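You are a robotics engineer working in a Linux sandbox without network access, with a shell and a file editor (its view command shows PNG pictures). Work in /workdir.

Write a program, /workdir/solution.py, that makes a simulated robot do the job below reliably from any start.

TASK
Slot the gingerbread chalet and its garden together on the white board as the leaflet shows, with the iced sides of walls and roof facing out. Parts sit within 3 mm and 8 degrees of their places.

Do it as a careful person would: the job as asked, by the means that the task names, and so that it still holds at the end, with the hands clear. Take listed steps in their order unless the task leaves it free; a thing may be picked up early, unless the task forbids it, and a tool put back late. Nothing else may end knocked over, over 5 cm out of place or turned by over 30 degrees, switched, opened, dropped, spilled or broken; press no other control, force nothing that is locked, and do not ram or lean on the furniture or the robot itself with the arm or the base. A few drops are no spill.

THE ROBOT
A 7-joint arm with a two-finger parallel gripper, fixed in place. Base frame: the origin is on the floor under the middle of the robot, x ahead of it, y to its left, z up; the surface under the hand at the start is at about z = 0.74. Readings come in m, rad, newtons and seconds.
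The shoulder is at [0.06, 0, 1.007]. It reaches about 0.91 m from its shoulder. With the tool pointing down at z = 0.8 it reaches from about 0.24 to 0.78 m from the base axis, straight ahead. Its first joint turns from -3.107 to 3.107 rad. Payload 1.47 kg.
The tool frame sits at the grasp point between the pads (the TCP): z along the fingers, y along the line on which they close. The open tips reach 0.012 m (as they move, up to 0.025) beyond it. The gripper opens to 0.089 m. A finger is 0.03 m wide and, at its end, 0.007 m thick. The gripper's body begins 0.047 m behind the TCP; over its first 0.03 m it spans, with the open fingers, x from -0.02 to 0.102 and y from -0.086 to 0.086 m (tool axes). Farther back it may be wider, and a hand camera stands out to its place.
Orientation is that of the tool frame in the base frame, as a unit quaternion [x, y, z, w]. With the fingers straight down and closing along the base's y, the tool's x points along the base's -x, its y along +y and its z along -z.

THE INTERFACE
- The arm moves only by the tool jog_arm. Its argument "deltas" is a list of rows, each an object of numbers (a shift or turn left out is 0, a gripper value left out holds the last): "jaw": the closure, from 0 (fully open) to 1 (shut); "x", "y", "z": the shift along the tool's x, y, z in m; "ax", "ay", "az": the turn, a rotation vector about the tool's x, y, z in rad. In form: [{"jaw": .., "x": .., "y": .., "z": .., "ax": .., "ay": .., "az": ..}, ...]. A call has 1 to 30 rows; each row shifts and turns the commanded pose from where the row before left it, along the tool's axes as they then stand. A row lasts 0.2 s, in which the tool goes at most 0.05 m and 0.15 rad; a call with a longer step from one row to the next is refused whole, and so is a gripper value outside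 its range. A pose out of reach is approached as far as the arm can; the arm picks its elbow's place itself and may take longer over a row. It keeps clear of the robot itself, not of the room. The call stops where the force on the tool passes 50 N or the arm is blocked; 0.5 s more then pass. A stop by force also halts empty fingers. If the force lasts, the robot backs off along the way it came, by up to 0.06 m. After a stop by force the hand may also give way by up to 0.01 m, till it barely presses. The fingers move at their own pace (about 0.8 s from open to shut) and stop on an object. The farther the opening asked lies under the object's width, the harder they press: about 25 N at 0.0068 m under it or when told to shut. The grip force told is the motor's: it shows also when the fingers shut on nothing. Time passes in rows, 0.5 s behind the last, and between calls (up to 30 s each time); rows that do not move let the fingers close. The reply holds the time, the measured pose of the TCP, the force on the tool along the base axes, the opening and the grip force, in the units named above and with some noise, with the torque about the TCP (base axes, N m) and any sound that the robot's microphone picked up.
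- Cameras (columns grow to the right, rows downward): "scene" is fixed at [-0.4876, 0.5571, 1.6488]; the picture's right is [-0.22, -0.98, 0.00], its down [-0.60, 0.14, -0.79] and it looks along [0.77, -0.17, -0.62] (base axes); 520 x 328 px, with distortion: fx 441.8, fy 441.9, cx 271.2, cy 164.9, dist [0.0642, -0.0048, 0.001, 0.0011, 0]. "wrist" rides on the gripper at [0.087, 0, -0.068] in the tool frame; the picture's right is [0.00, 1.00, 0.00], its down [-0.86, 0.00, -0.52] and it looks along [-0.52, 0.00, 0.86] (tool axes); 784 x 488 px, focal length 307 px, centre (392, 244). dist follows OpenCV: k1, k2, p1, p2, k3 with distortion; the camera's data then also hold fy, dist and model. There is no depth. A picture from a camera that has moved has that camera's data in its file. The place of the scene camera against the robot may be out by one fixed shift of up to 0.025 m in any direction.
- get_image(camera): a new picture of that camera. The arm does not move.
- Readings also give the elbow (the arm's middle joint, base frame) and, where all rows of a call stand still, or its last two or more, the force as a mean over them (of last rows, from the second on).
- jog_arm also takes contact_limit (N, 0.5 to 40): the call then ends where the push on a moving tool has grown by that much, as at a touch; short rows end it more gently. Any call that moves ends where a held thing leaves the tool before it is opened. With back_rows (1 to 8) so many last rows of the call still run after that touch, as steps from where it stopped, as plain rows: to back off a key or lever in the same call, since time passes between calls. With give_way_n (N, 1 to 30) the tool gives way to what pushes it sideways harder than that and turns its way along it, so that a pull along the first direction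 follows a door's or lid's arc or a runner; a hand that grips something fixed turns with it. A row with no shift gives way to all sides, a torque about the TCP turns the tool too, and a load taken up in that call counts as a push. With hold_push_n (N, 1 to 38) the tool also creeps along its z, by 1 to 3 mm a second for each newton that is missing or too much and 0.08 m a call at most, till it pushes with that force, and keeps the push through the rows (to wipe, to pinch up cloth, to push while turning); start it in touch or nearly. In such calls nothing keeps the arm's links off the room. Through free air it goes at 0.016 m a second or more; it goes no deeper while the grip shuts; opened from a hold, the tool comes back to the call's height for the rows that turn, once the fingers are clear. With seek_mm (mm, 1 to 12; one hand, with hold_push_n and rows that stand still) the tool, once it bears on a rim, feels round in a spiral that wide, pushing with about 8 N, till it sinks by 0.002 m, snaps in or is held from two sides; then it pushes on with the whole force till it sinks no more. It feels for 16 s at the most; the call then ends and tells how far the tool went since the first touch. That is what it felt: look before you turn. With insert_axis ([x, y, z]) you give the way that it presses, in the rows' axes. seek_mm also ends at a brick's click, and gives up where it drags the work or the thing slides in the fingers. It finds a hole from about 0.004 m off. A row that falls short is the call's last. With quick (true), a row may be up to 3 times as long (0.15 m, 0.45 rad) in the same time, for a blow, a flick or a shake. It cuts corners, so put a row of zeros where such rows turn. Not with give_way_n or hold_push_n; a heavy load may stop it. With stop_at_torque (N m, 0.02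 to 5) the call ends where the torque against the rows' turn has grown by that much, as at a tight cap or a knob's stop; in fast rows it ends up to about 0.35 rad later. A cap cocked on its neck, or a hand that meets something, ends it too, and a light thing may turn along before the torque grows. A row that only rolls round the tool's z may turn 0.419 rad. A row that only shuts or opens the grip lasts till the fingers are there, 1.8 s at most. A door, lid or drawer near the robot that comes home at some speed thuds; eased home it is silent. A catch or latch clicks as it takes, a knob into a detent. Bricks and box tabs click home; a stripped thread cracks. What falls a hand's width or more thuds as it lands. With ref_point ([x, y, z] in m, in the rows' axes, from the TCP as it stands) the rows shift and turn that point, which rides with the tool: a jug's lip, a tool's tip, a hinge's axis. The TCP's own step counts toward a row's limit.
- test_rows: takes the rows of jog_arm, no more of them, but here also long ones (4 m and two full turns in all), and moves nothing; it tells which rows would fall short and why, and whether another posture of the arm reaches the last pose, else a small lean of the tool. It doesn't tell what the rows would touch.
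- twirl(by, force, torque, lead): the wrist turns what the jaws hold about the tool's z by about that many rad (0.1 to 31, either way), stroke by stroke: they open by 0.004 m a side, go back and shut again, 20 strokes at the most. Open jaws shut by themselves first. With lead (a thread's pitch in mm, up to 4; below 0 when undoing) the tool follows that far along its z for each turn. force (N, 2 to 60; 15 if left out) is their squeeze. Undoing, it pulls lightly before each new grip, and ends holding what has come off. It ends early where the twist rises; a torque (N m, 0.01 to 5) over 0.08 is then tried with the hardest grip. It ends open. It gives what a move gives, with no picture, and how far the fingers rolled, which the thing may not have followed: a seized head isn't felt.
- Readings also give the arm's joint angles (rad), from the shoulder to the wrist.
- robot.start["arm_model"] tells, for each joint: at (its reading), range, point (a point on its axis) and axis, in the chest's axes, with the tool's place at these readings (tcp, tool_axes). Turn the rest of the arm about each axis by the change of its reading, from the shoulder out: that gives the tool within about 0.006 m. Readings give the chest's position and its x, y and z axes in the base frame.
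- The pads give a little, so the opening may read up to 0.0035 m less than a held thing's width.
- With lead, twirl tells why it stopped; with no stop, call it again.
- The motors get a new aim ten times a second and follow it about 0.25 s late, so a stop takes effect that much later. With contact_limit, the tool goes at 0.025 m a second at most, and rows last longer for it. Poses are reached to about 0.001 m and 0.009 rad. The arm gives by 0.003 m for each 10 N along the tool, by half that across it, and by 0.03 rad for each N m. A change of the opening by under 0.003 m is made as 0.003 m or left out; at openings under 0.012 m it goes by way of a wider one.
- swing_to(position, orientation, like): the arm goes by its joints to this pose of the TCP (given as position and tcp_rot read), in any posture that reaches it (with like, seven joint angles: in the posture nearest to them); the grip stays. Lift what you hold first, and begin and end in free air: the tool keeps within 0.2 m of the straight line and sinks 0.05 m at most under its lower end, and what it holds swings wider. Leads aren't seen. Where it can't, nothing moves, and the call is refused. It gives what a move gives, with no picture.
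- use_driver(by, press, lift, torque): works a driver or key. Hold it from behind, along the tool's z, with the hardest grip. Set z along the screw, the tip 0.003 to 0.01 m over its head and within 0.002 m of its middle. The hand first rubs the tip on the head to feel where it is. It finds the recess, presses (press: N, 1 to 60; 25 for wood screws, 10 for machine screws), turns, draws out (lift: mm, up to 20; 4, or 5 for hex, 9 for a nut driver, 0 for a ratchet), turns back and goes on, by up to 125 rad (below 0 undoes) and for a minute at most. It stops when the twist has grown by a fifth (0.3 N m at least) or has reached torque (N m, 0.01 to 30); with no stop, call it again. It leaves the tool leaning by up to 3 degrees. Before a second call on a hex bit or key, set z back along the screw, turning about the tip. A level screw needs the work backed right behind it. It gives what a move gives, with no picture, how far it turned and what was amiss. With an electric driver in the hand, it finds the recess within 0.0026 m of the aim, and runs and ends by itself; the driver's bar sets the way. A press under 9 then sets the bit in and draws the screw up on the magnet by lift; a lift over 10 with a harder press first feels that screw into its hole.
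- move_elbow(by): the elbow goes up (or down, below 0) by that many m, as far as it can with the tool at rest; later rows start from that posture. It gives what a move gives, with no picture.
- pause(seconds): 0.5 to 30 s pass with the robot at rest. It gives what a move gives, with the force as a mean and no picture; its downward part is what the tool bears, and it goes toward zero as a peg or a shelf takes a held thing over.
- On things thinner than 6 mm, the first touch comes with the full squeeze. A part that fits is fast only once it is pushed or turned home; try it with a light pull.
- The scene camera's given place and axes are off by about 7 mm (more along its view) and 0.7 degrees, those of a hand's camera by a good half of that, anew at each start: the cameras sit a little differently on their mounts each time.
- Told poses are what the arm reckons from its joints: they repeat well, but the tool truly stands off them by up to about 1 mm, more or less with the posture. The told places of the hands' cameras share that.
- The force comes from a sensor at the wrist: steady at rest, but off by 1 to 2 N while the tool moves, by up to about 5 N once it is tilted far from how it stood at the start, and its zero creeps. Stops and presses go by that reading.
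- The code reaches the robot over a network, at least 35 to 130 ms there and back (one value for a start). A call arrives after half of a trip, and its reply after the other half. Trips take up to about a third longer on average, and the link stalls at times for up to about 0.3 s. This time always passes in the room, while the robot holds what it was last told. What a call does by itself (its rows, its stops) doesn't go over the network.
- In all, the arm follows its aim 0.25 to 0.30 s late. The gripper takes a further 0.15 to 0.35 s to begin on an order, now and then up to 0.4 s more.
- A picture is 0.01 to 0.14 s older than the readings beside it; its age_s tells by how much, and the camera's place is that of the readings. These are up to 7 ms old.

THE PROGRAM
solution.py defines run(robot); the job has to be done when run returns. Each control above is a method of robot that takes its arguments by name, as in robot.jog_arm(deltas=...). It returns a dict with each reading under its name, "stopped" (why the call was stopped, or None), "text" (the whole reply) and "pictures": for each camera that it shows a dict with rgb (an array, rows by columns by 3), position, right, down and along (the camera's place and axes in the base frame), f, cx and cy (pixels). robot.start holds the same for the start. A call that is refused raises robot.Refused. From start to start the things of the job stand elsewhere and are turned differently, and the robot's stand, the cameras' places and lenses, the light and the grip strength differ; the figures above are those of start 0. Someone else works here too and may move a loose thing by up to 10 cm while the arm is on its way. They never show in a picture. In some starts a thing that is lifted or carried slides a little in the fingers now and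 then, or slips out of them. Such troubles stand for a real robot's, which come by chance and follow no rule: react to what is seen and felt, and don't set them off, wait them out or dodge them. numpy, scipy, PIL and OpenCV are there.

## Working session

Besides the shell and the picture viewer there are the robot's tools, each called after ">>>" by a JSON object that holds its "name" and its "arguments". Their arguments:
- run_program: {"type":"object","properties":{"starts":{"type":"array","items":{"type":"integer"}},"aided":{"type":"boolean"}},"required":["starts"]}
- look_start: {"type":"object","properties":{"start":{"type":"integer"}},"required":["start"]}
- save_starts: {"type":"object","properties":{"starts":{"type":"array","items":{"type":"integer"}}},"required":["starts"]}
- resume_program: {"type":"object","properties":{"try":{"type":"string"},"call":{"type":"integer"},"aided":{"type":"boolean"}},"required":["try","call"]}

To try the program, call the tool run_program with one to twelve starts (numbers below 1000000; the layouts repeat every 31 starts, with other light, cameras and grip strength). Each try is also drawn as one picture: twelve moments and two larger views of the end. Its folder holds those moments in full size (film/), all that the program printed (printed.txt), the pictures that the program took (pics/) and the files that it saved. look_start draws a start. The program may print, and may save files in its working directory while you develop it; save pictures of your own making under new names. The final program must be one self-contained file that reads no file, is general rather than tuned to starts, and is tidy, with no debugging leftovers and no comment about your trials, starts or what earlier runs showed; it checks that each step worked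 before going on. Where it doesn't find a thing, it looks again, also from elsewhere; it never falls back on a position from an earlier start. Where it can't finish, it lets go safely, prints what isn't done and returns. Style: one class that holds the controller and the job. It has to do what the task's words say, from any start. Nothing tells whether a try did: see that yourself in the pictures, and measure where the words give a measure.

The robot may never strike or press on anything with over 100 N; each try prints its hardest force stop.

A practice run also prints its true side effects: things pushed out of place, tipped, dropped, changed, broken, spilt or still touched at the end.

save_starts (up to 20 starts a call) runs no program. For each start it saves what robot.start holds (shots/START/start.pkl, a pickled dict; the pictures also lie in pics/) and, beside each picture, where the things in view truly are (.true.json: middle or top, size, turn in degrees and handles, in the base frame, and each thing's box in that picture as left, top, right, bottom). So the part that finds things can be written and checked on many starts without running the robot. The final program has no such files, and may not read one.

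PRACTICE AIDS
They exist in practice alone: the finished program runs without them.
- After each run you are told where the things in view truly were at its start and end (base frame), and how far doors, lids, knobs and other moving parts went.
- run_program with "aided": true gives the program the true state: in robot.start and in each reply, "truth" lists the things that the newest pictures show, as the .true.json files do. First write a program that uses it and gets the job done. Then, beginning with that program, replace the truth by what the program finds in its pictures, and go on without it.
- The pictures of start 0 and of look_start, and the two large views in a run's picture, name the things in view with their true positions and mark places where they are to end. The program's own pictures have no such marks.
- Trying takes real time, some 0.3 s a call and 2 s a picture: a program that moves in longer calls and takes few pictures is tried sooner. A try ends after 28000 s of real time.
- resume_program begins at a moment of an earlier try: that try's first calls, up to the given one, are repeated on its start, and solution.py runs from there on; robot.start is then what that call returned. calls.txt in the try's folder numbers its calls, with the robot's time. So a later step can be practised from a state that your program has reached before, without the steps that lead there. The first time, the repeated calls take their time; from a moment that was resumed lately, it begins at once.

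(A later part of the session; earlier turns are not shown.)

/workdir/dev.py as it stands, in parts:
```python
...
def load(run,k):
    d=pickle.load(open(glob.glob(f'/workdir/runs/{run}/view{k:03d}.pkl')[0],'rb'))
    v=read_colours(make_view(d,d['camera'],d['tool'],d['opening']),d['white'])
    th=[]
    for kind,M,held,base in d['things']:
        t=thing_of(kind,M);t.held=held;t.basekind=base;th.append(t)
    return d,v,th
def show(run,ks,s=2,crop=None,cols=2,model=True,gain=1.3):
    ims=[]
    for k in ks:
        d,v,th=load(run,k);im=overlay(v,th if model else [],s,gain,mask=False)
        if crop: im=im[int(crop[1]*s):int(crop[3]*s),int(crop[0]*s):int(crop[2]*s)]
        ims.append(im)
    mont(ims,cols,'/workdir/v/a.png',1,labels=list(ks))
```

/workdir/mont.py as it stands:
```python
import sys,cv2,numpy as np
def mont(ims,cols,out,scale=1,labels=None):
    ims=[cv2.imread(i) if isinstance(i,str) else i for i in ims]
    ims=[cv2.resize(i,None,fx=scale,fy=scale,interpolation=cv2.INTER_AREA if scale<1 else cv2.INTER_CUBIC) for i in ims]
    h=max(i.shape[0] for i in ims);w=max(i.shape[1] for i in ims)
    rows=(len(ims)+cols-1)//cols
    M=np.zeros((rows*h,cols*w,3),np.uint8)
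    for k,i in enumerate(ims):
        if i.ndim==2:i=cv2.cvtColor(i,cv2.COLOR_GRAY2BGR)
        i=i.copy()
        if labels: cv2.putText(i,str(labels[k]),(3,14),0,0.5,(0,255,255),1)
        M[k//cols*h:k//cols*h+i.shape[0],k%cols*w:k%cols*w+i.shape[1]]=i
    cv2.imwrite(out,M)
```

```bash
cd /workdir && cat src/40_job.py
```

```text
    # ------------------------------------------------------------------ handling

    def clasp(self, part, width):
        """Closes on a part just hard enough to carry it, since all the parts are soft.

        The fingers land a little differently each time, so they try again rather than ask for more."""
        way, iced = HANDLING[part.kind], part.kind in ICED
        weak = 0
        for _ in range(24):
            self.set_jaw(width - way.pinch)
            self.log('clasp', self.opening * 1000, self.squeeze, self.force)  #DEV
            if self.squeeze > 7:
                width += 0.2 * MM
            elif self.squeeze > (2.6 if iced and weak < 7 else 1.9):
                return
            elif self.squeeze < 0.7 and width > way.width + MM:
                width -= MM
            else:
                weak += 1
                width -= 0.3 * MM * (weak > (9 if iced else 1))
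            self.set_jaw(width + 2 * ROOM)
            if width < 0.75 * way.width:
                break
        raise Astray(part)

    def check_hold(self):
        if self.squeeze < 0.8 or self.reply["stopped"]:
            self.rest()
            self.log('hold?', self.opening * 1000, self.squeeze)  #DEV
            if self.squeeze < 0.8:
                raise Trouble(f"the {self.held.kind} slipped out of the fingers")

    def pick(self, take):
        """Takes a part after measuring it from above and again from close by."""
        part, axis = take.part, take.axis
        goal = part.pose @ inv(take.grip)
        over = (cloud([part]) @ axis).max() - (hand_corners(goal, take.width) @ axis).min() + 0.02
        over, out = (max(over, SLANT), SLANT) if axis[2] < 0.95 else (over, 0.018)
        self.mind_posture()
        self.set_jaw(take.width + 2 * ROOM)
        self.travel(shifted(goal, axis * over))
        views = []
        for close in (False, True):
            views.append(self.look())
            if not self.track(part, views if part.kind in SMALL else views[-1:]) and (close or axis[2] > 0.95):
                raise Astray(part)
            self.log('  pick', self.versus(part))  #DEV
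            goal = part.pose @ inv(take.grip)
            self.descend(shifted(goal, axis * 3 * MM) if close else within_reach(shifted(goal, axis * over)))
        if self.creep(goal, -axis, 1.5) > 0.5 * MM:
            self.move(shifted(self.aim, axis * 1.5 * MM))
        self.clasp(part, take.width)
        self.grip = squared(inv(self.tool) @ part.pose, part.kind)
        self.origin = thing_of(part.kind, part.pose, part.base, part.seat)
        if part.kind in LONG and not self.fallen(part):
            self.vacant.append(part.pose)
        self.held, part.base, part.seat = part, None, None
        if not self.move(within_reach(shifted(self.aim, axis * out)), step=0.004, limit=5):
            self.check_hold()
            raise Trouble(f"the {part.kind} does not come free")
        self.check_hold()

    def insert(self, plan):
        """Feels the held part into its seat, a little to one side or another if it stays on the rim."""
        part, way = self.held, HANDLING[self.held.kind]

        def above(height):
            return lifted(frame, height) @ plan.turn @ inv(self.grip)

        def measure(first=False):
            self.check_hold()
            view = self.look()
            self.measure_grip(view, first)
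            found = self.measure_seat(view, part.kind, plan.base, plan.seat)
            self.log('  held', self.versus(part), 'board', self.versus(plan.base), 'to go', untwist(inv(found @ plan.turn) @ part.pose) * 1000)  #DEV
            return found

        frame, rim = plan.base.pose @ plan.seat, way.entry
        self.travel(above(rim + 0.025))
        frame = measure(first=True)
        self.descend(above(rim + 0.018))
        grip = self.grip
        for nudge in NUDGES:
            frame = measure()
            axis, across = frame[:3, 2], self.tool[:3, 1]
            frame = shifted(frame, nudge @ [np.cross(axis, across), across])
            self.descend(above(rim + 0.004))
            self.creep(above(plan.short - 2.5 * MM), -axis, *((1.0, 2 * MM) if part.kind in SMALL else (1.6, 3.5 * MM)))
            frame = measure()
            height = apply(inv(frame), part.pose[:3, 3])[2]
            self.log('  DOWN', part.kind, nudge * 1000, height * 1000, 'short', plan.short * 1000)  #DEV
            if height < max(way.guided, plan.short + 0.7 * MM):
                return axis
            rim = min(way.entry, height + 0.003)
            self.move(shifted(self.aim, axis * (rim + 0.008 - height)), step=0.004)
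            if norm(rotvec(inv(grip) @ self.grip)) > 0.2:
                break
        raise Trouble(f"the {part.kind} does not go in")

    def release(self, axis):
        """Opens the fingers a little and draws them back; a plank first slides down between them."""
        width = max(HANDLING[self.held.kind].width, self.opening)
        for room in (1.5 * MM, 7 * MM)[self.held.kind != "plank":]:
            self.set_jaw(width + room)
        self.held = None
        self.move(within_reach(shifted(self.aim, axis * 0.05)), step=0.01, settle=1)

    def press(self, part, frame, height):
        """Pushes a part down its seat with the closed fingertips; returns how high it felt in the end."""
        self.set_jaw(0.0)
        axis, top = frame[:3, 2], lifted(frame, part.shape.points[:, 2].max() + tip_length(0.0))
        goals = [top @ pose(R=downward(turn) @ rot(0, pitch, 0)) for turn in (0, PI) for pitch in (0, -0.2, 0.2)]
        goal = min(goals, key=lambda M: strain(M) + norm(rotvec(inv(self.tool) @ M)))
        start = shifted(goal, axis * (height + 0.004))
        self.travel(shifted(start, axis * 0.02))
        self.descend(shifted(start, axis * 0.02))
        self.descend(start)
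        felt = self.creep(shifted(goal, -axis * 4.5 * MM), -axis, 2.5) - 4.5 * MM
        self.log('  PRESSED', felt * 1000)  #DEV
        self.move(within_reach(shifted(self.aim, axis * 0.04)), step=0.01, settle=1)
        return felt

    def secure(self, part):
        """Checks that a part which was let go is down in its seat, and presses it down if in doubt."""
        view = self.look()
        frame = self.measure_seat(view, part.kind, part.base, part.seat)
        if self.sits(part, frame, [view], 0.72, 1.8 * MM):
            return
        way = HANDLING[part.kind]
        height = max(way.guided, way.short) + 3 * MM
        for _ in range(3):
            height = self.press(part, frame, height)
            if -4 * MM < height < 1.5 * MM:
                return
            if height < 0:
                break
        part.base, part.seat, part.pose = None, None, lifted(frame, max(height, 0.0))
        if height < 0 or part.kind in SMALL or part.kind in LONG:
            raise Astray(part)
        raise Trouble(f"the {part.kind} sticks above its seat")

    def place(self, plan):
        part = self.held
        self.release(self.insert(plan))
        part.base, part.seat = plan.base, plan.seat @ plan.turn
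        part.pose = part.base.pose @ part.seat
        self.secure(part)

    def set_down(self, M):
        """Lowers the held part onto the table at this pose."""
        part, goal = self.held, M @ inv(self.grip)
        self.travel(goal)
        self.descend(shifted(goal, UP * 0.02))
        self.creep(shifted(goal, -UP * 3 * MM), -UP, 0.5)
        self.release(UP)
        part.pose = M

    def put_back(self):
        """Returns the held part to its slot, or lays it on a free spot if it was loose."""
        part, origin = self.held, self.origin
        if origin.base is not None:
            return self.place(Record(base=origin.base, seat=origin.seat, turn=np.eye(4), short=0.0))
        lying = resting(part.kind, np.eye(3) if part.kind in LONG else origin.pose[:3, :3]).pose
        places = [origin.pose] + [spot @ lying for spot in self.spots(part)] * int(part.kind in RESTS)
        self.set_down(min(places, key=lambda M: self.room_to_lay(part, M, [M @ inv(self.grip)], self.opening)))

    def drag(self, part):
        """Slides a lying part, with the closed fingertips on its top, to where it is easier to take."""
        shift = self.plan_drag(part)
        self.log('DRAG', shift)  #DEV
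        if shift is None:
            return False
        self.mind_posture()
        self.set_jaw(0.0)
        for measured in (False, True):
            touch = self.fingering(part, shift)
            if touch is None:
                raise Trouble(f"the {part.kind} is out of reach")
            self.travel(lifted(touch, -SLANT))
            self.descend(lifted(touch, -SLANT))
            if not measured and not self.track(part, [self.look()]):
                raise Astray(part)
        self.descend(lifted(shifted(touch, UP * 4 * MM), -6 * MM))
        self.descend(shifted(touch, UP * 5 * MM))
        count = int(np.ceil(norm(shift) / 0.02))
        for _ in range(count):
            self.creep(shifted(self.aim, UP * -14 * MM), -UP, 2.5)
            self.move(shifted(self.aim, shift / count), step=0.005)
            part.pose = shifted(part.pose, shift / count)
            if not self.move(shifted(self.aim, UP * 2 * MM)):
                break
        self.move(within_reach(shifted(self.aim, UP * 0.05)), step=0.02)
        self.relocate(part)
        return True

    def stop_over(self, part):
        """Lifts a loose part out to a free spot, where it can be taken properly."""
        plan = self.plan_stopover(part)
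        self.log('STOPOVER', plan and (plan[0].cost, plan[0].crowding, plan[0].width, plan[0].axis, plan[1][:3, 3]))  #DEV
        if plan:
            self.pick(plan[0])
            self.set_down(plan[1])
            self.relocate(part)
        return plan is not None

    def turn_over(self, plank):
        """Lays a plank that is face down on a free spot, face up."""
        plan = self.plan_turnover(plank) if plank.face_down else None
        self.log('TURNOVER', plan and (plan[0].cost, plan[0].crowding, plan[1][:3, 3]))  #DEV
        if plan:
            take, spot = plan
            path = turning_path(spot)
            self.pick(take)
            self.travel(path[0])
            self.descend(shifted(path[0], UP * 0.01))
            self.move(*path, step=0.005, turn=0.04, limit=8)
            self.release(UP)
            plank.pose = spot
            self.relocate(plank)
        return plan is not None

    def park(self, part):
        """Stands a loose part in a free slot of a rack."""
        plan = self.plan_parking(part)
        if plan:
            self.carry(plan)
        return plan is not None

    # ------------------------------------------------------------------ the job

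    def open_seats(self, kind):
        """The seats that parts of this kind are to fill next."""
        taken = [t.seat[:3, 3] for t in self.things if t.kind == kind and t.base is self.board]
        rows = ([place for place in seats if all(norm(place[:3, 3] - other) > MM for other in taken)]
                for _, step_kind, seats in STEPS if step_kind == kind)
        return next(filter(None, rows), [])

    def fallen(self, part):
        """Whether a big part is neither in a rack nor flat and face up on the table."""
        if part.kind in LONG:
            return part.face_down or part.pose[2, 3] > self.table + 3 * MM
        return part.base is None and part.kind not in SMALL

    def carry(self, plan):
        """Takes a part to its seat; it stays in the hand if the base has to be found again."""
        self.log('PLAN', plan.take.part.kind, plan.cost, plan.short * 1000, untwist(plan.take.grip), plan.base.kind)  #DEV
        self.pick(plan.take)
        try:
            self.place(plan)
        except Astray as astray:
            if self.held is None or astray.thing is not plan.base:
                raise
            self.relocate(plan.base)
            self.place(plan)

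    def advance(self, kind):
        """Puts a part of this kind on its seat, or makes way for that; a fallen part comes first."""
        parts = [t for t in self.things if t.kind == kind and t.base is not self.board]
        if not parts:
            self.sweep()
            raise Trouble(f"no {kind} was in sight")
        if kind == "plank" and any(self.park(small) for place in self.open_seats(kind)
                                   for small in self.small_ones_by(thing_of(kind, self.board.pose @ place), 0.035)):
            return
        parts = [part for part in parts if self.fallen(part)] or parts
        plan = cheapest(self.plan_onward(part) for part in parts if self.fallen(part) or not self.small_ones_by(part, 3 * MM))
        remedies = [(remedy, small) for part in parts if not self.fallen(part)
                    for small in self.small_ones_by(part, 0.04) for remedy in (self.park, self.stop_over)]
        for part in parts:
            flat = kind in LONG and not self.fallen(part)
            ways = (self.drag, self.stop_over) if flat else (self.turn_over, self.stop_over, self.drag)
            remedies += [(remedy, part) for remedy in ways if part.base is None]
        if (plan is None or plan.cost > 11) and any(remedy(part) for remedy, part in remedies):
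            return
        if plan is None:
            raise Astray(parts[0])
        self.carry(plan)

    def recover(self, trouble):
        """Empties the hand after a step that went wrong and looks for what is no longer where it was."""
        print(trouble)
        self.log('TROUBLE', trouble)  #DEV
        self.rest()
        part = self.held
        if part is not None and self.squeeze > 0.8:
            self.put_back()
        elif part is not None:
            self.held = None
            self.back_off()
            self.relocate(part)
        else:
            self.back_off()
        if isinstance(trouble, Astray):
            self.relocate(trouble.thing)

    def back_off(self):
        """Draws the empty fingers back along themselves, and shuts them far enough to leave the camera a free view."""
        if self.tool[2, 3] < self.table + 0.2:
            self.move(within_reach(self.aim @ pose(-0.04 * UP)), step=0.01)
        self.move(within_reach(shifted(self.aim, UP * max(0.0, self.safe_height(self.aim) - self.aim[2, 3]))))
        self.set_jaw(0.012)

    def persist(self, action, finished):
        """Repeats an action until the work is finished, recovering from what goes wrong; False if it never is."""
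        troubles, trouble = 0, None
        for _ in range(20):
            try:
                if trouble is not None:
                    self.recover(trouble)
                trouble = None
                self.checkpoint()  #DEV
                if finished():
                    return True
                action()
            except (Trouble, self.robot.Refused) as raised:
                troubles, trouble = troubles + 1, raised
                if troubles > 6:
                    print(trouble)
                    break
        return False

    def assemble(self):
        """Takes the steps in their order; returns the names of those that are left."""
        for index, (_, kind, seats) in enumerate(STEPS):
            if not self.persist(lambda: self.advance(kind),
                                lambda: not any(place is other for place in seats for other in self.open_seats(kind))):
                return [name for name, _, _ in STEPS[index:]]
        return []

    def inspect(self):
        """Looks at the finished chalet from all sides; returns the parts that do not show in their seats."""
        views = self.close_views(apply(self.board.pose, [0, -0.01, 0.04]))
        self.track(self.board, views)
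        return [part for part in self.group(self.board)[:-1] if part.kind not in ICED
                and not self.sits(part, self.board.pose @ part.seat, views, 0.55, 3.5 * MM)]

    def mend(self, part):
        """Looks again, from above, at a part that did not show in its seat, and sees to it."""
        self.set_jaw(0.012)
        self.look_at(middle(part), 0.17, PI, 0.0)
        self.secure(part)

    def finish(self):
        """Checks the finished work and mends it; returns the names of what is still amiss."""
        doubtful = []
        if not self.persist(lambda: doubtful.append(self.inspect()), lambda: bool(doubtful)):
            return ["final check"]
        parts = doubtful[0]
        self.persist(lambda: self.mend(parts.pop()), lambda: not parts)
        return self.assemble()

    def let_go(self):
        """Lays down what is still held and lifts the hand clear."""
        with contextlib.suppress(Trouble, self.robot.Refused):
            if self.held is not None:
                self.put_back()
        with contextlib.suppress(Trouble, self.robot.Refused):
            if self.held is not None:
                self.creep(shifted(self.aim, UP * (self.table - self.aim[2, 3])), -UP, 1.0)
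                self.release(UP)
            self.back_off()

    def build(self):
        self.take_posture()
        self.set_jaw(0.012)
        if self.persist(self.survey, lambda: self.surveyed):
            left = self.assemble() or self.finish()
        else:
            left = [name for name, _, _ in STEPS]
        self.let_go()
        print("not done: " + ", ".join(left) if left else "done")

    def checkpoint(self):  #DEV
        __import__('pickle').dump({k: v for k, v in vars(self).items() if k not in ('robot', 'reply')}, open(f'state{self.reply["t"]:07.1f}.pkl', 'wb'))  #DEV


def run(robot):
    ChaletBuilder(robot).build()
```

```bash
cd /workdir && ls runs | tail -14; cat lg.sh dr.sh dev.py ed.py; ls runs/029_start23 | head -20 | tr '\n' ' '; grep -n -E "TROUBLE|PLAN|DOWN|PRESSED|TESTDROP|DROP" runs/029_start23/log.txt | cut -c1-150 | tail -50
```

```text
027_start18
027_start5
028_start18
028_start21
028_start25
028_start4
028_start7
028_start9
029_start0
029_start11
029_start19
029_start23
029_start29
029_start5
#!/bin/bash
# lg.sh RUN T0 T1 [pattern]
f=/workdir/runs/$1/log.txt
awk -v a=$2 -v b=$3 '$1>=a && $1<=b' $f | grep -E "${4:-.}" | sed -E 's/np\.float64//g; s/ +/ /g; s/\[ /[/g' | cut -c1-${W:-150}
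#!/bin/bash
# dr.sh RUN: each test drop and what followed
for r in "$@"; do echo "== $r"; grep -E 'DROP|confirm|STOPOVER|TURNOVER|DRAG|GAVEUP|face down True|TROUBLE' runs/$r/log.txt | grep -v 'test drop' | sed -E 's/np\.float64//g; s/ +/ /g; s/\[ /[/g; s/array//g; s/([0-9]\.[0-9]{2})[0-9]+/\1/g' | awk '{k=$2 $3 $4; if($2=="DROP"){n=0;print;next} if($2=="GAVEUP"){print;next} if(n++<'${N:-5}')print "   " $0}' | cut -c1-${W:-135}; done
import pickle,sys,glob,time
exec(compile(''.join(open(_f).read() for _f in sorted(glob.glob('/workdir/src/*.py'))),'/workdir/solution.py','exec'))
from mont import mont
np.set_printoptions(precision=2,suppress=True,linewidth=170)
def overlay(view,things,s=2,gain=1.3,mask=True,crop=None,others=()):
    im=view.rgb[...,::-1].astype(float)*gain
    if mask: im[~view.seen]+=[40,0,0]
    im=cv2.resize(np.clip(im,0,255).astype(np.uint8),None,fx=s,fy=s,interpolation=cv2.INTER_CUBIC)
    if things:
        p,d,o=visible_edges(view,things,others);u=project(view,p)[0]
        for a,oo in zip(u,norm(o)>0): cv2.circle(im,tuple(np.round(((a+.5)*s-.5)*16).astype(int)),12,(255,255,0) if oo else (255,0,255),-1,cv2.LINE_AA,4)
    if crop is not None:
        c=project(view,apply(things[0].pose,things[0].shape.middle))[0]*s
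        im=cv2.getRectSubPix(im,crop,tuple(map(float,np.round(c))))
    return im
KIND={'gingerbread board':'board','gingerbread side wall':'wall','gingerbread gable':'gable','gingerbread roof plank':'plank','sugar ridge beam':'beam','red-dotted fir half':'red_fir','white-dotted fir half':'white_fir','gingerbread chimney':'chimney','marzipan toadstool':'toadstool'}
def T(kind,M): return Record(kind=kind,shape=SHAPES[kind],pose=M)
def true_things(truth):
    out=[]
    for t in truth:
        k=KIND.get(t['name'])
        if k is None: continue
        R=rot(0,0,np.radians(t['yaw']+(90 if k in('plank','beam') else 0)))
        th=T(k,pose(np.array(t['centre'])-R@SHAPES[k].middle,R));th.tilt=t['tilt'];th.centre=np.array(t['centre']);out.append(th)
    return out
def old(n,x=None):
    P=pickle.load(open('/workdir/runs/'+n+'.pkl','rb'))
    return P
def survey(n):
    d=pickle.load(open(glob.glob(f'/workdir/runs/*_start{n}/survey.pkl')[-1],'rb'))
    th=true_things(d['truth']);B=th[0]
    told=[ChaletBuilder.told_camera(P) for P in d['pics']]
    V=[make_view(P,c,P['tool'],P['opening']) for P,c in zip(d['pics'],told)]
    S=[]
    for v in V:
        r=fit_edges([B],B.pose,[v],[.01]*3+[.02]*3,[.014,.007,.003,.001]);r=fit_edges(moved([B],r.change),r.frame,[v],[.02]*3+[.05]*3,[.001,.001]);r.seen=inv(v.camera)@r.frame
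        if r.count>120 and r.support>.6:S.append((v.camera,r))
    X,M,res=hand_eye(S,B.pose)
    for v in V: v.camera=v.camera@X
    d['X']=X;d['res']=res;d['dB']=untwist(inv(B.pose)@M);B.pose=M
    return d,th,V
STARTS=[8,14,33,34,35,38,40,43,47,53]
def old(n):
    P=pickle.load(open('/workdir/runs/'+n+'.pkl','rb'));x=np.load('/workdir/x1.npy');B=T('board',np.load('/workdir/B1.npy'))
    v=make_view(P,ChaletBuilder.told_camera(P)@twist(x[:6]))
    r=fit_edges([B],v.camera,[v],[.0007]*3+[.002]*3,[.002,.001])
    if r.count>40: v.camera=inv(r.change)@v.camera
    return v
def back(v,uv,z):
    d=v.camera[:3,:3]@np.r_[(np.array(uv)-v.centre)/v.f,1];return v.camera[:3,3]+d*(z-v.camera[2,3])/d[2]
def lying(v,foot,top,z0,z1=None):
    a,b=back(v,foot,z0),back(v,top,z1 or z0);z=unit(b-a);x=unit(np.cross(UP,z));return pose(a,np.c_[x,np.cross(z,x),z])
def refit(t,V,spread=[.003]*3+[.05]*3,widths=[.003,.002,.001,.001],others=()):
    r=fit_edges([t],t.pose,V,spread,widths,others);t.pose=r.frame;return r
def with_racks(th):
    w=[t for t in th if t.kind=='wall'][0];f=[t for t in th if t.kind=='red_fir'][0]
    return th+[T('wall_rack',w.pose@pose([0,.0675,0])),T('fir_rack',f.pose@pose([.145,0,0]))]
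def load(run,k):
    d=pickle.load(open(glob.glob(f'/workdir/runs/{run}/view{k:03d}.pkl')[0],'rb'))
    v=read_colours(make_view(d,d['camera'],d['tool'],d['opening']),d['white'])
    th=[]
    for kind,M,held,base in d['things']:
        t=thing_of(kind,M);t.held=held;t.basekind=base;th.append(t)
    return d,v,th
def show(run,ks,s=2,crop=None,cols=2,model=True,gain=1.3):
    ims=[]
    for k in ks:
        d,v,th=load(run,k);im=overlay(v,th if model else [],s,gain,mask=False)
        if crop: im=im[int(crop[1]*s):int(crop[3]*s),int(crop[0]*s):int(crop[2]*s)]
        ims.append(im)
    mont(ims,cols,'/workdir/v/a.png',1,labels=list(ks))
def sub(f,a,b):
    s=open('/workdir/src/'+f).read();assert s.count(a)==1,(f,a,s.count(a));open('/workdir/src/'+f,'w').write(s.replace(a,b))
def cut(f,a,b,new):
    s=open('/workdir/src/'+f).read();assert s.count(a)==1,(f,a,s.count(a));i=s.index(a);j=s.index(b,i) if b else len(s);open('/workdir/src/'+f,'w').write(s[:i]+new+s[j:])
calls.txt film.png log.txt printed.txt solution.py state00009.8.pkl state00112.3.pkl state00223.7.pkl state00296.0.pkl state00446.8.pkl state00593.9.pkl state00636.3.pkl state00732.0.pkl state00800.9.pkl state00896.9.pkl state00965.1.pkl state01007.2.pkl state01094.2.pkl state01163.3.pkl state01192.8.pkl 754:1163.3 PLAN beam 3.1 0.0 [-0.    0.    0.04 -0.    2.79  0.  ] board
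761:1173.8 TROUBLE the beam is not where it was
768:1192.8 PLAN beam 1.79 0.0 [0.   0.   0.03 0.   3.14 0.  ] board
781:1233.0 DROP beam 3 9 [0.62 0.31 0.91]
782:1233.0 TROUBLE test drop
789:1251.3 PLAN beam 1.6 0.0 [-0.    0.    0.03  3.14 -0.   -0.  ] board
838:1317.5   DOWN beam [0. 0.] -1.89 short 0.0
843:1320.8 PLAN chimney 2.42 0.0 [-0.01 -0.    0.04  3.09 -0.    0.55] board
857:1352.2 DROP chimney 15 20 [0.48 0.45 0.93]
858:1352.2 TROUBLE test drop
905:1479.3 PLAN chimney 7.83 0.0 [ 0.01 -0.    0.04  0.   -2.62 -0.  ] wall_rack
946:1543.9   DOWN chimney [0. 0.] 4.57 short 0.0
974:1570.8   DOWN chimney [1. 0.] 4.81 short 0.0
998:1592.7   DOWN chimney [-1.  0.] 4.27 short 0.0
1018:1625.6   PRESSED -0.56
1019:1627.2 PLAN chimney 0.0 0.0 [ 0.    0.    0.04  2.22 -2.22  0.  ] board
1027:1638.5 TROUBLE something is in the way
1028:1643.2 PLAN chimney 0.0 0.0 [ 0.    0.    0.04  2.22 -2.22  0.  ] board
1036:1651.4 TROUBLE something is in the way
1037:1656.0 PLAN chimney 0.0 0.0 [ 0.    0.    0.04  2.22 -2.22  0.  ] board
1045:1664.4 TROUBLE something is in the way
1046:1669.0 PLAN chimney 0.0 0.0 [ 0.    0.    0.04  2.22 -2.22  0.  ] board
1054:1677.3 TROUBLE something is in the way
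1055:1682.3 PLAN chimney 0.0 0.0 [ 0.    0.    0.04  2.22 -2.22  0.  ] board
1063:1690.5 TROUBLE something is in the way
1064:1695.3 PLAN chimney 0.0 0.0 [ 0.   -0.    0.04  2.22 -2.22  0.  ] board
1073:1703.5 PLAN red_fir 0.78 0.0 [0.   0.   0.05 0.   3.14 0.  ] board
1087:1730.0 DROP red_fir 6 7 [0.48 0.51 0.94]
1088:1730.0 TROUBLE test drop
1221:2017.0 PLAN red_fir 17.03 0.0 [-0.   -0.    0.04 -1.93 -1.93  0.52] board
1275:2131.6   DOWN red_fir [0. 0.] 8.93 short 0.0
1297:2155.4 TROUBLE the red_fir slipped out of the fingers
1310:2182.2 PLAN red_fir 2.64 0.0 [ 0.02  0.    0.05  3.09 -0.   -0.55] board
1345:2240.9   DOWN red_fir [0. 0.] 9.89 short 0.0
1361:2255.4   DOWN red_fir [1. 0.] 10.23 short 0.0
1386:2277.3   DOWN red_fir [-1.  0.] 1.72 short 0.0
1390:2280.4 PLAN white_fir 2.82 14.0 [0.   0.   0.08 0.   3.14 0.  ] board
1485:2382.4   DOWN white_fir [0. 0.] 11.48 short 14.0
1490:2386.0 PLAN white_fir 3.66 13.0 [-0.01 -0.    0.08  0.    2.97 -0.  ] board
1503:2411.1 DROP white_fir 7 15 [0.5  0.42 0.96]
1504:2411.1 TROUBLE test drop
1535:2495.4 PLAN white_fir 5.23 2.0 [-0.01  0.    0.03 -1.56  1.56 -0.94] board
1642:2624.5   DOWN white_fir [0. 0.] 2.6 short 2.0
1687:2688.4   PRESSED -1.71
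1688:2690.1 PLAN toadstool 4.01 0.0 [-0.    0.    0.04 -1.14 -2.75  0.1 ] board
1701:2718.3 DROP toadstool 6 11 [0.43 0.41 0.92]
1702:2718.3 TROUBLE test drop
1758:2857.1 PLAN toadstool 6.0 0.0 [-0.    0.    0.04 -0.   -2.79 -0.  ] board
1793:2914.7   DOWN toadstool [0. 0.] 9.49 short 0.0
1818:2935.1   DOWN toadstool [1. 0.] 0.57 short 0.0
```

```bash
cd /workdir && W=170 ./lg.sh 029_start23 1590 1645 | grep -v creep; echo ....; W=170 ./lg.sh 029_start23 2131 2281 | grep -v -E "creep|clasp|view"
```

```text
1592.7 view 131
1592.7 grip [-0.03 0.14 -0.38 -1.78 24.05 1.2 ] 85 0.73 0.76 0.15
1592.7 slid? [-0.09 0.28 -0.7 -2.98 -11.64 3.85] 0.8 0.83 0.24 False
1592.7 track wall_rack [-0.16 -0.08 -0.01 -0.85 -0.25 0.87] 225 0.89 True
1592.7 held err [6.6 -9.9 1.7] tilt 11 yaw 132.0 board ? to go [-0.65 -0.24 4.27 2.57 18.12 0.52]
1592.7 DOWN chimney [-1. 0.] 4.27 short 0.0
1596.4 view 132
1596.4 track wall_rack [0.03 -0.1 -0.18 0.22 0.8 -0.96] 352 0.67 True
1596.4 misfit chimney [0.81 -0.99 6.21 2.32 -0.97 3.79] 140 [0.48, 0.53, 0.66, 0.62] err [8. -10.8 -0.7] tilt 0 yaw 132.0
1625.6 PRESSED -0.56
1627.2 PLAN chimney 0.0 0.0 [0. 0. 0.04 2.22 -2.22 0. ] board
1632.8 view 133
1632.8 track wall_rack [0.26 0.19 1.33 -0.68 -0.43 0.13] 344 0.72 True
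1632.8 pick err [8.3 -10.6 0.7] tilt 0 yaw 132.0
1636.5 view 134
1636.5 track wall_rack [0.14 0.11 0.18 -1.72 -1.24 -1.01] 672 0.65 True
1636.5 pick err [8.4 -10.4 0.8] tilt 0 yaw 132.0
1638.5 EARLY stopped in row 4: the force on the tool changed by as much as was asked; the commanded pose now lies on the row's line, as far along as the tool got [] [0.81
1638.5 TROUBLE something is in the way
1643.2 PLAN chimney 0.0 0.0 [0. 0. 0.04 2.22 -2.22 0. ] board
....
2131.6 grip [0.07 0.04 -0.76 39.89 -2.65 -1.98] 160 0.93 0.88 -0.28
2131.6 track board [0.71 0.36 0.22 1.38 -1.85 1.01] 346 0.78 True
2131.6 held err [1.6 2. -0.1] tilt 3 yaw 133.0 board err [-0.2 -0.1 -0. ] tilt 0 yaw -46.0 to go [-1.49 0.53 8.93 -5.68 32.2 -25.36]
2131.6 DOWN red_fir [0. 0.] 8.93 short 0.0
2132.9 grip [0.04 -0.01 0.06 2.03 -8.31 -1.48] 159 0.9 0.84 -0.3
2132.9 track board [-0.14 -0.02 -0.04 0.59 -0.26 0.12] 373 0.82 True
2132.9 held err [0.4 1.6 -0.2] tilt 3 yaw 133.0 board err [-0.3 -0.1 -0.1] tilt 0 yaw -46.0 to go [-0.37 0.65 15.89 -10.32 34.41 -25.21]
2154.3 EARLY stopped in row 1: the held thing left the tool; the commanded pose is now the measured one [] [-0.5 0.38 1.16 2.5 1.24 -0.18 1.63] 25.5 0.2
2155.4 hold? 25.5 0.1
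2155.4 TROUBLE the red_fir slipped out of the fingers
2163.0 swung [-0.21 -0.52 0.53 2.26 0.67 1.06 1.8 ] [-0.22 -0.53 0.53 2.26 0.68 1.06 1.79] [0.43 0.24 1.08]
2164.3 swung [-0.03 -0.44 0.4 2.18 0.51 1.14 1.35] [-0.02 -0.44 0.39 2.18 0.5 1.14 1.35] [0.42 0.24 1.09]
2165.6 swung [0.15 -0.36 0.26 2.11 0.34 1.22 0.9 ] [0.16 -0.36 0.26 2.11 0.34 1.22 0.9 ] [0.41 0.23 1.09]
2166.8 swung [0.33 -0.28 0.13 2.04 0.17 1.31 0.45] [0.33 -0.28 0.14 2.04 0.17 1.31 0.44] [0.42 0.22 1.08]
2168.2 swung [0.52 -0.2 0. 1.96 0. 1.39 0. ] [0.52 -0.2 -0. 1.96 0. 1.39 -0. ] [0.42 0.21 1.07]
2168.2 POSTURE [0.52 -0.2 -0. 1.96 0. 1.39 -0. ]
2182.2 face down False 4.8208237
2182.2 confirm red_fir 1.26 [0.48 0.26 0.78] [-0. -0. 1.] err [-0.3 -0.2 0.2] tilt 0 yaw 135.0 board
2182.2 PLAN red_fir 2.64 0.0 [0.02 0. 0.05 3.09 -0. -0.55] board
2196.8 track fir_rack [-0.66 -0.33 -0.23 -0.16 -0.95 -1.42] 282 0.93 True
2196.8 pick err [-0. -0.1 -0.1] tilt 0 yaw -45.0
2199.0 track fir_rack [0.22 0.15 0.29 -0.04 0.41 1.5 ] 262 0.95 True
2199.0 pick err [0.1 -0.1 0.2] tilt 0 yaw -45.0
2219.1 grip [0.38 0. 0.13 1.25 -1.12 1.18] 86 0.81 0.31 -0.43
2219.1 slid? [8.600e-01 3.000e-02 1.720e+00 -6.400e-01 -8.298e+01 2.580e+00] 0.91 0.75 -0.34 True
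2219.1 track board [-0.42 -0.51 0.42 -11.06 -6.31 -1.96] 931 0.86 True
2219.1 held err [-0.1 0.1 0.2] tilt 4 yaw 134.0 board err [-0.7 -0.6 0.3] tilt 0 yaw -46.0 to go [-5.4 -0.65 127.43 -3.22 69.18 -1.78]
2224.5 grip [-0.02 -0.08 0.16 -4.66 0.2 -4.48] 88 0.96 0.71 -0.23
2224.5 track board [0.48 -0.31 -0.36 -3.15 0.21 -2.26] 599 0.81 True
2224.5 held err [0. -0. 0.3] tilt 0 yaw 134.0 board err [-0.2 -0.9 -0. ] tilt 0 yaw -46.0 to go [-0.32 0.51 26.9 -10.35 0.4 11.9 ]
2240.9 grip [-0.04 0.02 -0.07 -2.06 2.03 1.56] 88 0.96 0.88 -0.31
2240.9 track board [-0.06 0.32 0.04 -0.69 2.51 -0.86] 515 0.79 True
2240.9 held err [-0.4 0.3 0.5] tilt 0 yaw 133.0 board err [-0.3 -0.6 0. ] tilt 0 yaw -46.0 to go [1.76 -1.62 9.89 -3.76 -5.57 -5.36]
2240.9 DOWN red_fir [0. 0.] 9.89 short 0.0
2242.0 grip [0.03 -0.08 -0.65 -4.81 0.09 0.27] 87 0.94 0.82 -0.22
2242.0 track board [-0.08 -0.56 -0.03 -0.32 -0.32 -0.21] 553 0.81 True
2242.0 held err [-0.9 -0.4 0.6] tilt 0 yaw 133.0 board err [-0.4 -1.2 -0. ] tilt 0 yaw -46.0 to go [1.93 -1.32 16.99 -7.5 -6.17 -4.38]
2255.4 grip [-0. -0.03 0.24 -0.92 0.47 0.45] 87 0.94 0.71 -0.23
2255.4 track board [0.01 0.39 0.13 0.4 -0.1 0.78] 505 0.79 True
2255.4 held err [-0.4 0.1 -0.1] tilt 0 yaw 134.0 board err [-0.4 -0.8 0.1] tilt 0 yaw -46.0 to go [2.27 0.43 10.23 -2.9 0.58 -1.54]
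2255.4 DOWN red_fir [1. 0.] 10.23 short 0.0
2256.5 grip [-0.01 0.06 0.23 -0.93 0.56 0.76] 87 0.96 0.76 -0.28
2256.5 track board [0.18 -0.24 -0. -0.38 0.15 -0.5 ] 548 0.79 True
2256.5 held err [-0.2 -0.1 -0.1] tilt 0 yaw 134.0 board err [-0.2 -1. 0.1] tilt 0 yaw -46.0 to go [2.14 0.42 16.2 -3.22 -0.2 -0.95]
2277.3 grip [-0. -0.12 -0.46 -1.5 15.1 0.71] 81 0.95 0.83 -0.25
2277.3 track board [-0.2 0.04 0.15 0.34 -0.45 1.07] 450 0.79 True
2277.3 held err [-0.6 0.2 0.6] tilt 2 yaw 134.0 board err [-0.4 -1. 0.3] tilt 0 yaw -46.0 to go [-0.49 -0.49 1.72 1.52 -11.45 -1.91]
2277.3 DOWN red_fir [-1. 0.] 1.72 short 0.0
2280.4 track board [0.42 0.44 -0.42 3.57 -1.94 4.36] 924 0.88 True
2280.4 misfit red_fir [-0.24 -0.09 0.85 -0.86 -0.87 -0.51] 129 [0.93, 0.93, 0.85, 0.73] err [-0.3 0.3 -1.7] tilt 0 yaw 134.0
2280.4 PLAN white_fir 2.82 14.0 [0. 0. 0.08 0. 3.14 0. ] board
```

```bash
cd /workdir && W=190 ./lg.sh 029_start23 2411 3100 | grep -v -E "creep|clasp|swung|track|  pick" | tail -62; cat runs/029_start23/printed.txt | tail -5
```

```text
2624.5 held err [0.4 0.1 0.6] tilt 0 yaw -136.0 board err [-0.3 -0.3 -0.4] tilt 0 yaw -46.0 to go [0.14 0.64 2.6 9.04 6.79 0.65]
2624.5 DOWN white_fir [0. 0.] 2.6 short 2.0
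2627.8 view 210
2627.8 anchor [-0.04 0.2 0.13 0.46 0.18 -1.39] 85 0.83
2627.8 misfit white_fir [-0.17 1.31 2.29 22.11 2.17 2.82] 135 [0.89, 0.9, 0.89, 0.87, 0.33, 0.18, 0.15, 0.14, 0.1, 0.07] err [-0.1 -0.2 -0.9] tilt 1 yaw -136.0
2688.4 PRESSED -1.71
2690.1 PLAN toadstool 4.01 0.0 [-0. 0. 0.04 -1.14 -2.75 0.1 ] board
2698.8 view 211
2698.8 pick err [-0.5 -0.1 1.1] tilt 0 yaw 85.0
2702.8 view 212
2702.8 pick err [-0.7 -0.2 1.1] tilt 0 yaw 85.0
2718.3 DROP toadstool 6 11 [0.43 0.41 0.92]
2718.3 TROUBLE test drop
2731.2 view 213
2735.1 view 214
2737.2 view 215
2741.7 view 216
2741.7 face down False 4.8208237
2741.7 confirm toadstool 1.26 [0.4 0.48 0.77] [-0.96 -0. 0.29] err [-0.8 0.2 -0.4] tilt 73 yaw 53.0 None
2758.6 view 217
2762.3 view 218
2764.4 view 219
2768.9 view 220
2768.9 face down False 4.8208237
2768.9 confirm toadstool 1.19 [0.4 0.48 0.77] [-0.96 0. 0.29] err [-0.7 0. 0. ] tilt 73 yaw 53.0 None
2768.9 TURNOVER None
2768.9 STOPOVER ((0.13765805048791935), (1.2671508643208442), (0.02540245864074622), array([0., 0., 1.]), array([0.61846559, 0.18037405, 0.74704139]))
2789.6 view 221
2789.6 pick err [-0.6 -0. 0. ] tilt 73 yaw 53.0
2793.5 view 222
2793.5 pick err [-0.6 0.4 -0. ] tilt 73 yaw 53.0
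2846.8 view 223
2850.5 view 224
2852.6 view 225
2857.1 view 226
2857.1 face down False 4.8208237
2857.1 confirm toadstool 1.24 [0.62 0.17 0.75] [-0.96 0. 0.29] err [-0.9 0.5 0.6] tilt 73 yaw 49.0 None
2857.1 PLAN toadstool 6.0 0.0 [-0. 0. 0.04 -0. -2.79 -0. ] board
2871.2 view 227
2871.2 pick err [-0.5 0.9 0.6] tilt 73 yaw 49.0
2875.8 view 228
2875.8 pick err [-0.6 0.7 0.6] tilt 73 yaw 49.0
2891.1 view 229
2891.1 grip [-0.07 0.22 -0.09 -4.71 -7.27 -0.2 ] 51 0.89 0.88 -0.07
2891.1 held err [-0.9 0. -0.2] tilt 1 yaw 161.0 board err [-0.8 -0.4 -0.2] tilt 0 yaw -46.0 to go [1.06 0.66 130.06 11.14 -0.6 5.44]
2896.4 view 230
2896.4 grip [0.01 0.05 0.02 2.14 4.04 -0.09] 51 0.85 0.84 -0.14
2896.4 held err [-1.1 0.1 0.3] tilt 1 yaw 160.0 board err [-0.6 -0.5 0.2] tilt 0 yaw -46.0 to go [-0.62 -0.32 26.04 0.56 6.15 0.26]
2914.7 view 231
2914.7 grip [0.01 0.08 -0.17 9.49 7.22 -0.16] 51 0.76 0.76 -0.05
2914.7 slid? [0.56 0.09 -0.67 10.86 3.83 -0.25] 0.78 0.76 -0.1 False
2914.7 held err [-1. -0.4 -0.4] tilt 1 yaw 160.0 board err [-0.5 -0.2 0.1] tilt 0 yaw -46.0 to go [0.76 1.47 9.49 -8.13 13.96 -1.72]
2914.7 DOWN toadstool [0. 0.] 9.49 short 0.0
2916.4 view 232
2916.4 grip [0. -0.03 -0.18 -2.12 7.42 0.06] 51 0.81 0.88 -0.11
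2916.4 held err [-0.5 -0.2 0.1] tilt 1 yaw 160.0 board err [-0.4 -0.6 -0. ] tilt 0 yaw -46.0 to go [0.12 1.15 16.05 -6.27 22.76 -0.9 ]
2935.1 view 233
2935.1 grip [-0.03 -0.04 -1. 11.27 16.35 0.02] 36 0.79 0.8 -0.03
2935.1 held err [-1.4 0.3 0.7] tilt 0 yaw 160.0 board err [-0.3 -0.3 0.1] tilt 0 yaw -46.0 to go [-1.23 -0.36 0.57 -6.92 14.17 -3.77]
2935.1 DOWN toadstool [1. 0.] 0.57 short 0.0
2938.3 view 234
2938.3 misfit toadstool [-0.35 -0.07 0.56 9.19 3.84 -0.19] 44 [0.77, 0.79, 0.38, 0.22] err [-0.8 0.7 0.3] tilt 0 yaw 160.0
test drop
the red_fir slipped out of the fingers
test drop
test drop
not done: chimney
```

```bash
cd /workdir && python3 -c "
from dev import *
show('029_start23',[134,209,210,234],s=1,cols=2)
"; W=170 ./lg.sh 029_start23 2627 2690 | grep -v view | tail -22
```

```text
2665.1 creep 19.39 [0.08 0. -0. ] [-0.03 -0.25 0.03] 27.0 m
2666.9 creep 18.39 [0.07 0.11 -0. ] [0.13 -0.31 0.25] 26.7 m
2667.7 creep 17.49 [-0.03 0.01 0. ] [-0.13 -0.18 0.11] 26.5 
2668.5 creep 16.18 [0.16 -0.18 -0. ] [-0.11 -0.14 -0.01] 26.5 
2669.3 creep 15.08 [0.05 -0.08 -0. ] [0.11 0.19 -0.21] 26.7 
2671.2 creep 14.18 [0.24 -0.07 -0. ] [-0.24 0.37 -0.03] 26.9 m
2672.0 creep 14.08 [0.14 -0.17 -0. ] [0.19 -0.05 0.13] 27.1 
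2672.8 creep 12.88 [0.23 0.03 -0. ] [-0.15 -0.04 0. ] 26.8 
2673.6 creep 11.78 [0.32 0.24 -0. ] [-0.12 -0.03 -0.2 ] 27.1 
2674.4 creep 10.68 [0.31 0.04 -0. ] [0.21 -0.33 -0.06] 27.0 
2675.2 creep 9.48 [0.5 0.15 -0. ] [-0.14 -0.16 -0.05] 26.9 
2676.0 creep 9.28 [0.6 0.15 -0. ] [-0.01 0.37 -0.04] 26.6 
2676.8 creep 8.08 [0.29 0.26 -0. ] [0.19 -0. -0.13] 27.1 
2677.6 creep 7.28 [-0.22 -0.84 -0. ] [0.25 -0.2 -0.1 ] 26.9 
2678.3 creep 6.09 [-0.53 0.57 0.01] [-0.2 0.24 -0.08] 26.7 
2680.2 creep 5.08 [0.07 0.07 -0. ] [0.33 0.01 0.19] 26.5 m
2682.1 creep 4.18 [0.06 -0.02 -0. ] [0.24 -0.24 0.12] 26.6 m
2683.9 creep 3.29 [-0.05 0.08 0. ] [-0.02 -0.1 0.02] 27.0 m
2684.7 creep 3.29 [-0.05 0.08 0. ] [-0.07 -0.14 -0.03] 26.6 
2686.6 creep 3.09 [-0.15 -0.02 0. ] [0.19 0.27 2.4 ] 26.9 m
2688.4 creep 2.79 [-0.25 -0.22 0. ] [0.02 0.26 4.05] 26.9 m
2688.4 PRESSED -1.71
```

View /workdir/v/a.png

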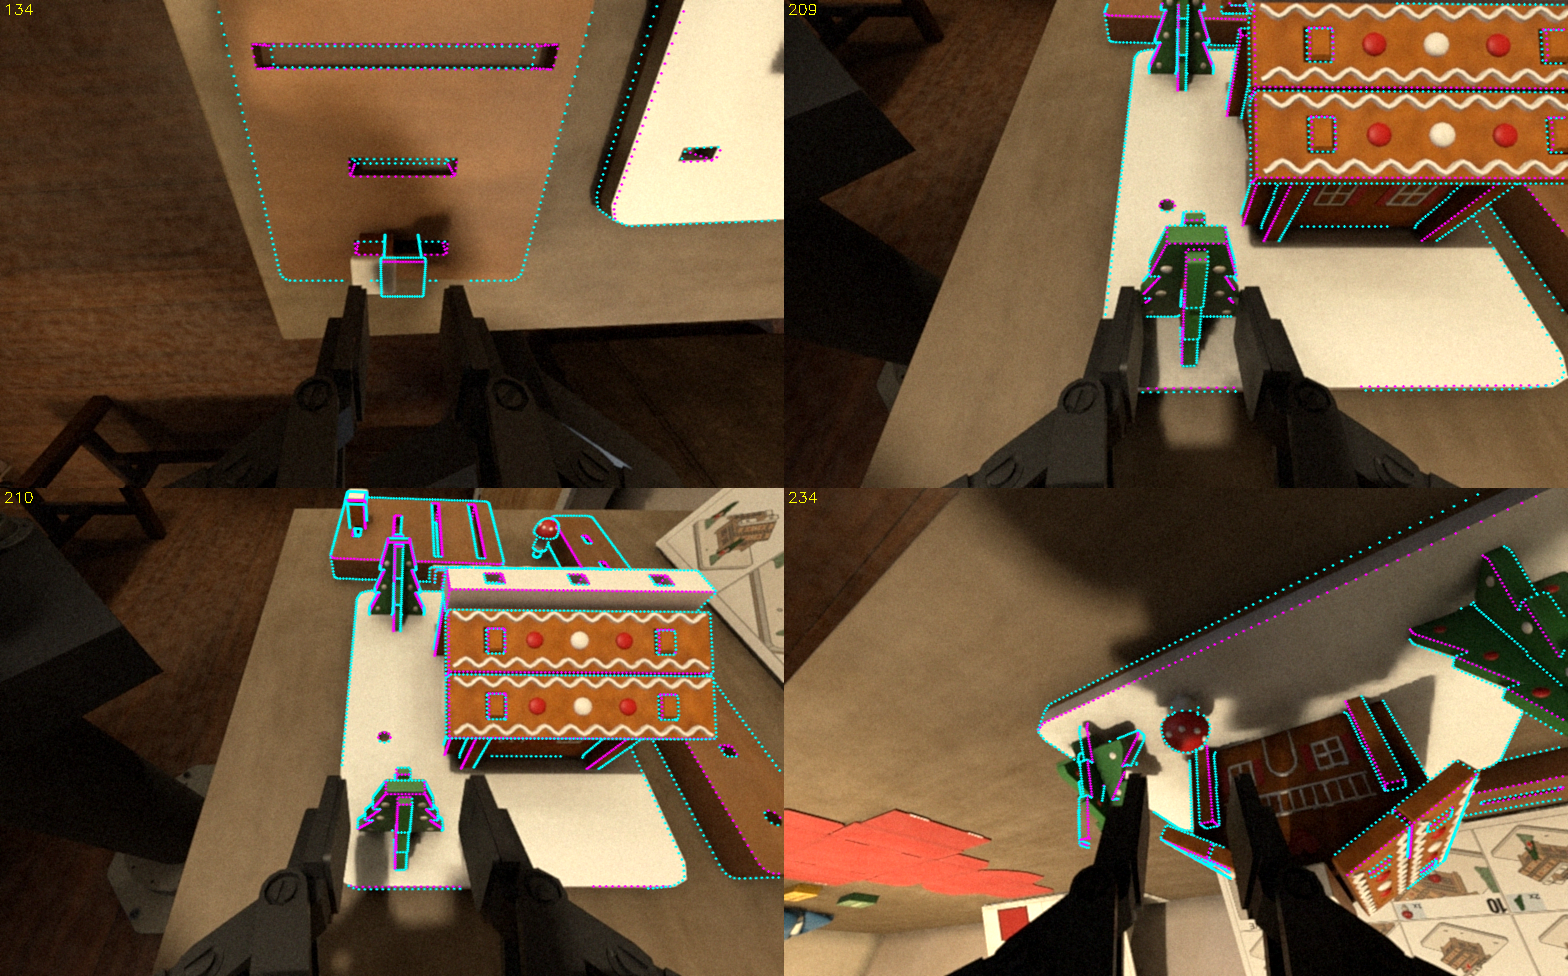

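```bash
cd /workdir && python3 -c "
from dev import *
for k in (209,210,211,213,220,229,230,231,232,233,234):
    d,v,th=load('029_start23',k)
    print(k,[(t['name'][:3],np.round(t['centre'],3).tolist(),t['tilt'],t['yaw']) for t in d['truth'] if 'fir' in t['name'] and abs(t['centre'][1]-.26)<.05])
show('029_start23',[229,230,231,233],s=1,cols=2)
"; W=170 ./lg.sh 029_start23 2891 2940 | grep -E "EARLY|creep" | awk '{print}' | tail -34 | cut -c1-90
```

```text
209 [('whi', [0.484, 0.259, 0.789], 0, -136.0), ('red', [0.484, 0.259, 0.784], 1, 134.0)]
210 [('whi', [0.484, 0.26, 0.788], 1, -136.0), ('red', [0.484, 0.26, 0.783], 0, 134.0)]
211 [('whi', [0.488, 0.263, 0.792], 46, 134.0), ('red', [0.486, 0.261, 0.79], 46, 44.0)]
213 [('whi', [0.488, 0.263, 0.792], 46, 134.0), ('red', [0.486, 0.261, 0.79], 46, 44.0)]
220 [('whi', [0.488, 0.263, 0.792], 46, 134.0), ('red', [0.486, 0.261, 0.79], 46, 44.0)]
229 [('whi', [0.488, 0.263, 0.792], 46, 134.0), ('red', [0.486, 0.261, 0.79], 46, 44.0)]
230 [('whi', [0.488, 0.263, 0.792], 46, 134.0), ('red', [0.486, 0.261, 0.79], 46, 44.0)]
231 [('whi', [0.488, 0.263, 0.792], 45, 134.0), ('red', [0.486, 0.261, 0.79], 47, 44.0)]
232 [('whi', [0.488, 0.263, 0.792], 45, 134.0), ('red', [0.486, 0.261, 0.79], 47, 44.0)]
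233 [('whi', [0.489, 0.263, 0.792], 46, 134.0), ('red', [0.486, 0.261, 0.79], 48, 44.0)]
234 [('whi', [0.489, 0.264, 0.792], 47, 134.0), ('red', [0.486, 0.262, 0.79], 48, 44.0)]
2899.0 creep 15.68 [-0.13 -0.36 -0. ] [0. 0. 0.] 2.0 m
2899.8 creep 14.68 [0.37 0.54 0. ] [0.28 0.08 -0.27] 1.0 
2901.7 creep 13.78 [0.18 0.04 0. ] [0.41 0.43 -0.31] 1.9 m
2903.6 creep 13.78 [0.49 0.37 0. ] [0.44 0.42 -0.33] 1.5 m
2905.4 creep 13.58 [-0.39 0.28 -0. ] [0.02 0.29 -0.33] 2.4 m
2907.3 creep 12.88 [-0.39 0.08 -0. ] [-0.11 0.6 -0.06] 2.5 m
2909.1 creep 12.68 [0.54 -0.08 0. ] [-0.02 0.48 -0.11] 2.4 m
2911.0 creep 12.58 [0.22 -0.23 -0. ] [0.25 0.61 -0.35] 1.5 m
2912.8 creep 12.67 [0.02 -0.33 -0. ] [-0.02 0.46 -0.34] 1.6 m
2914.7 creep 11.97 [-0.28 -0.43 -0. ] [0.15 0.43 1.12] 2.3 m
2918.7 creep 15.79 [-0.22 0.24 -0. ] [0. 0. 0.] 1.5 m
2919.4 creep 14.59 [-0.31 0.25 -0. ] [-0.35 -0.02 0.05] 1.9 
2920.2 creep 13.59 [-0.41 0.15 -0. ] [-0.18 -0.02 -0.16] 2.1 
2921.1 creep 12.69 [0.49 -0.35 0. ] [0.16 -0.01 -0.13] 1.6 
2921.9 creep 12.39 [-0.41 0.35 -0. ] [0.02 -0.01 0.1 ] 1.5 
2923.8 creep 10.99 [-0.11 -0.65 -0. ] [0.13 -0.27 -0.09] 1.2 m
2924.6 creep 9.88 [-0.2 -0.65 -0. ] [-0.11 -0.15 -0. ] 1.4 
2925.4 creep 9.19 [0.2 0.15 0. ] [-0.08 0.18 0.1 ] 2.2 
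2926.2 creep 9.09 [0.2 0.25 0. ] [-0.17 0.04 -0.02] 1.8 
2927.0 creep 7.99 [0.2 0.06 0. ] [-0.03 0.23 -0.02] 1.4 
2927.8 creep 7.09 [0.3 0.26 0. ] [0.27 -0.11 0.09] 2.0 
2928.6 creep 5.39 [0.21 -0.04 0. ] [0.02 -0.19 0.17] 1.7 
2929.4 creep 4.49 [0.11 0.06 0. ] [-0.19 -0.05 -0.17] 2.0 
2931.3 creep 3.69 [0.11 0.06 0. ] [0.19 -0.13 0.09] 1.8 m
2933.2 creep 3.19 [0.01 -0.14 -0. ] [0. 0.12 0.49] 1.8 m
2935.1 creep 2.39 [-0.18 -0.14 -0. ] [0.33 -0.04 1.63] 1.3 m
```

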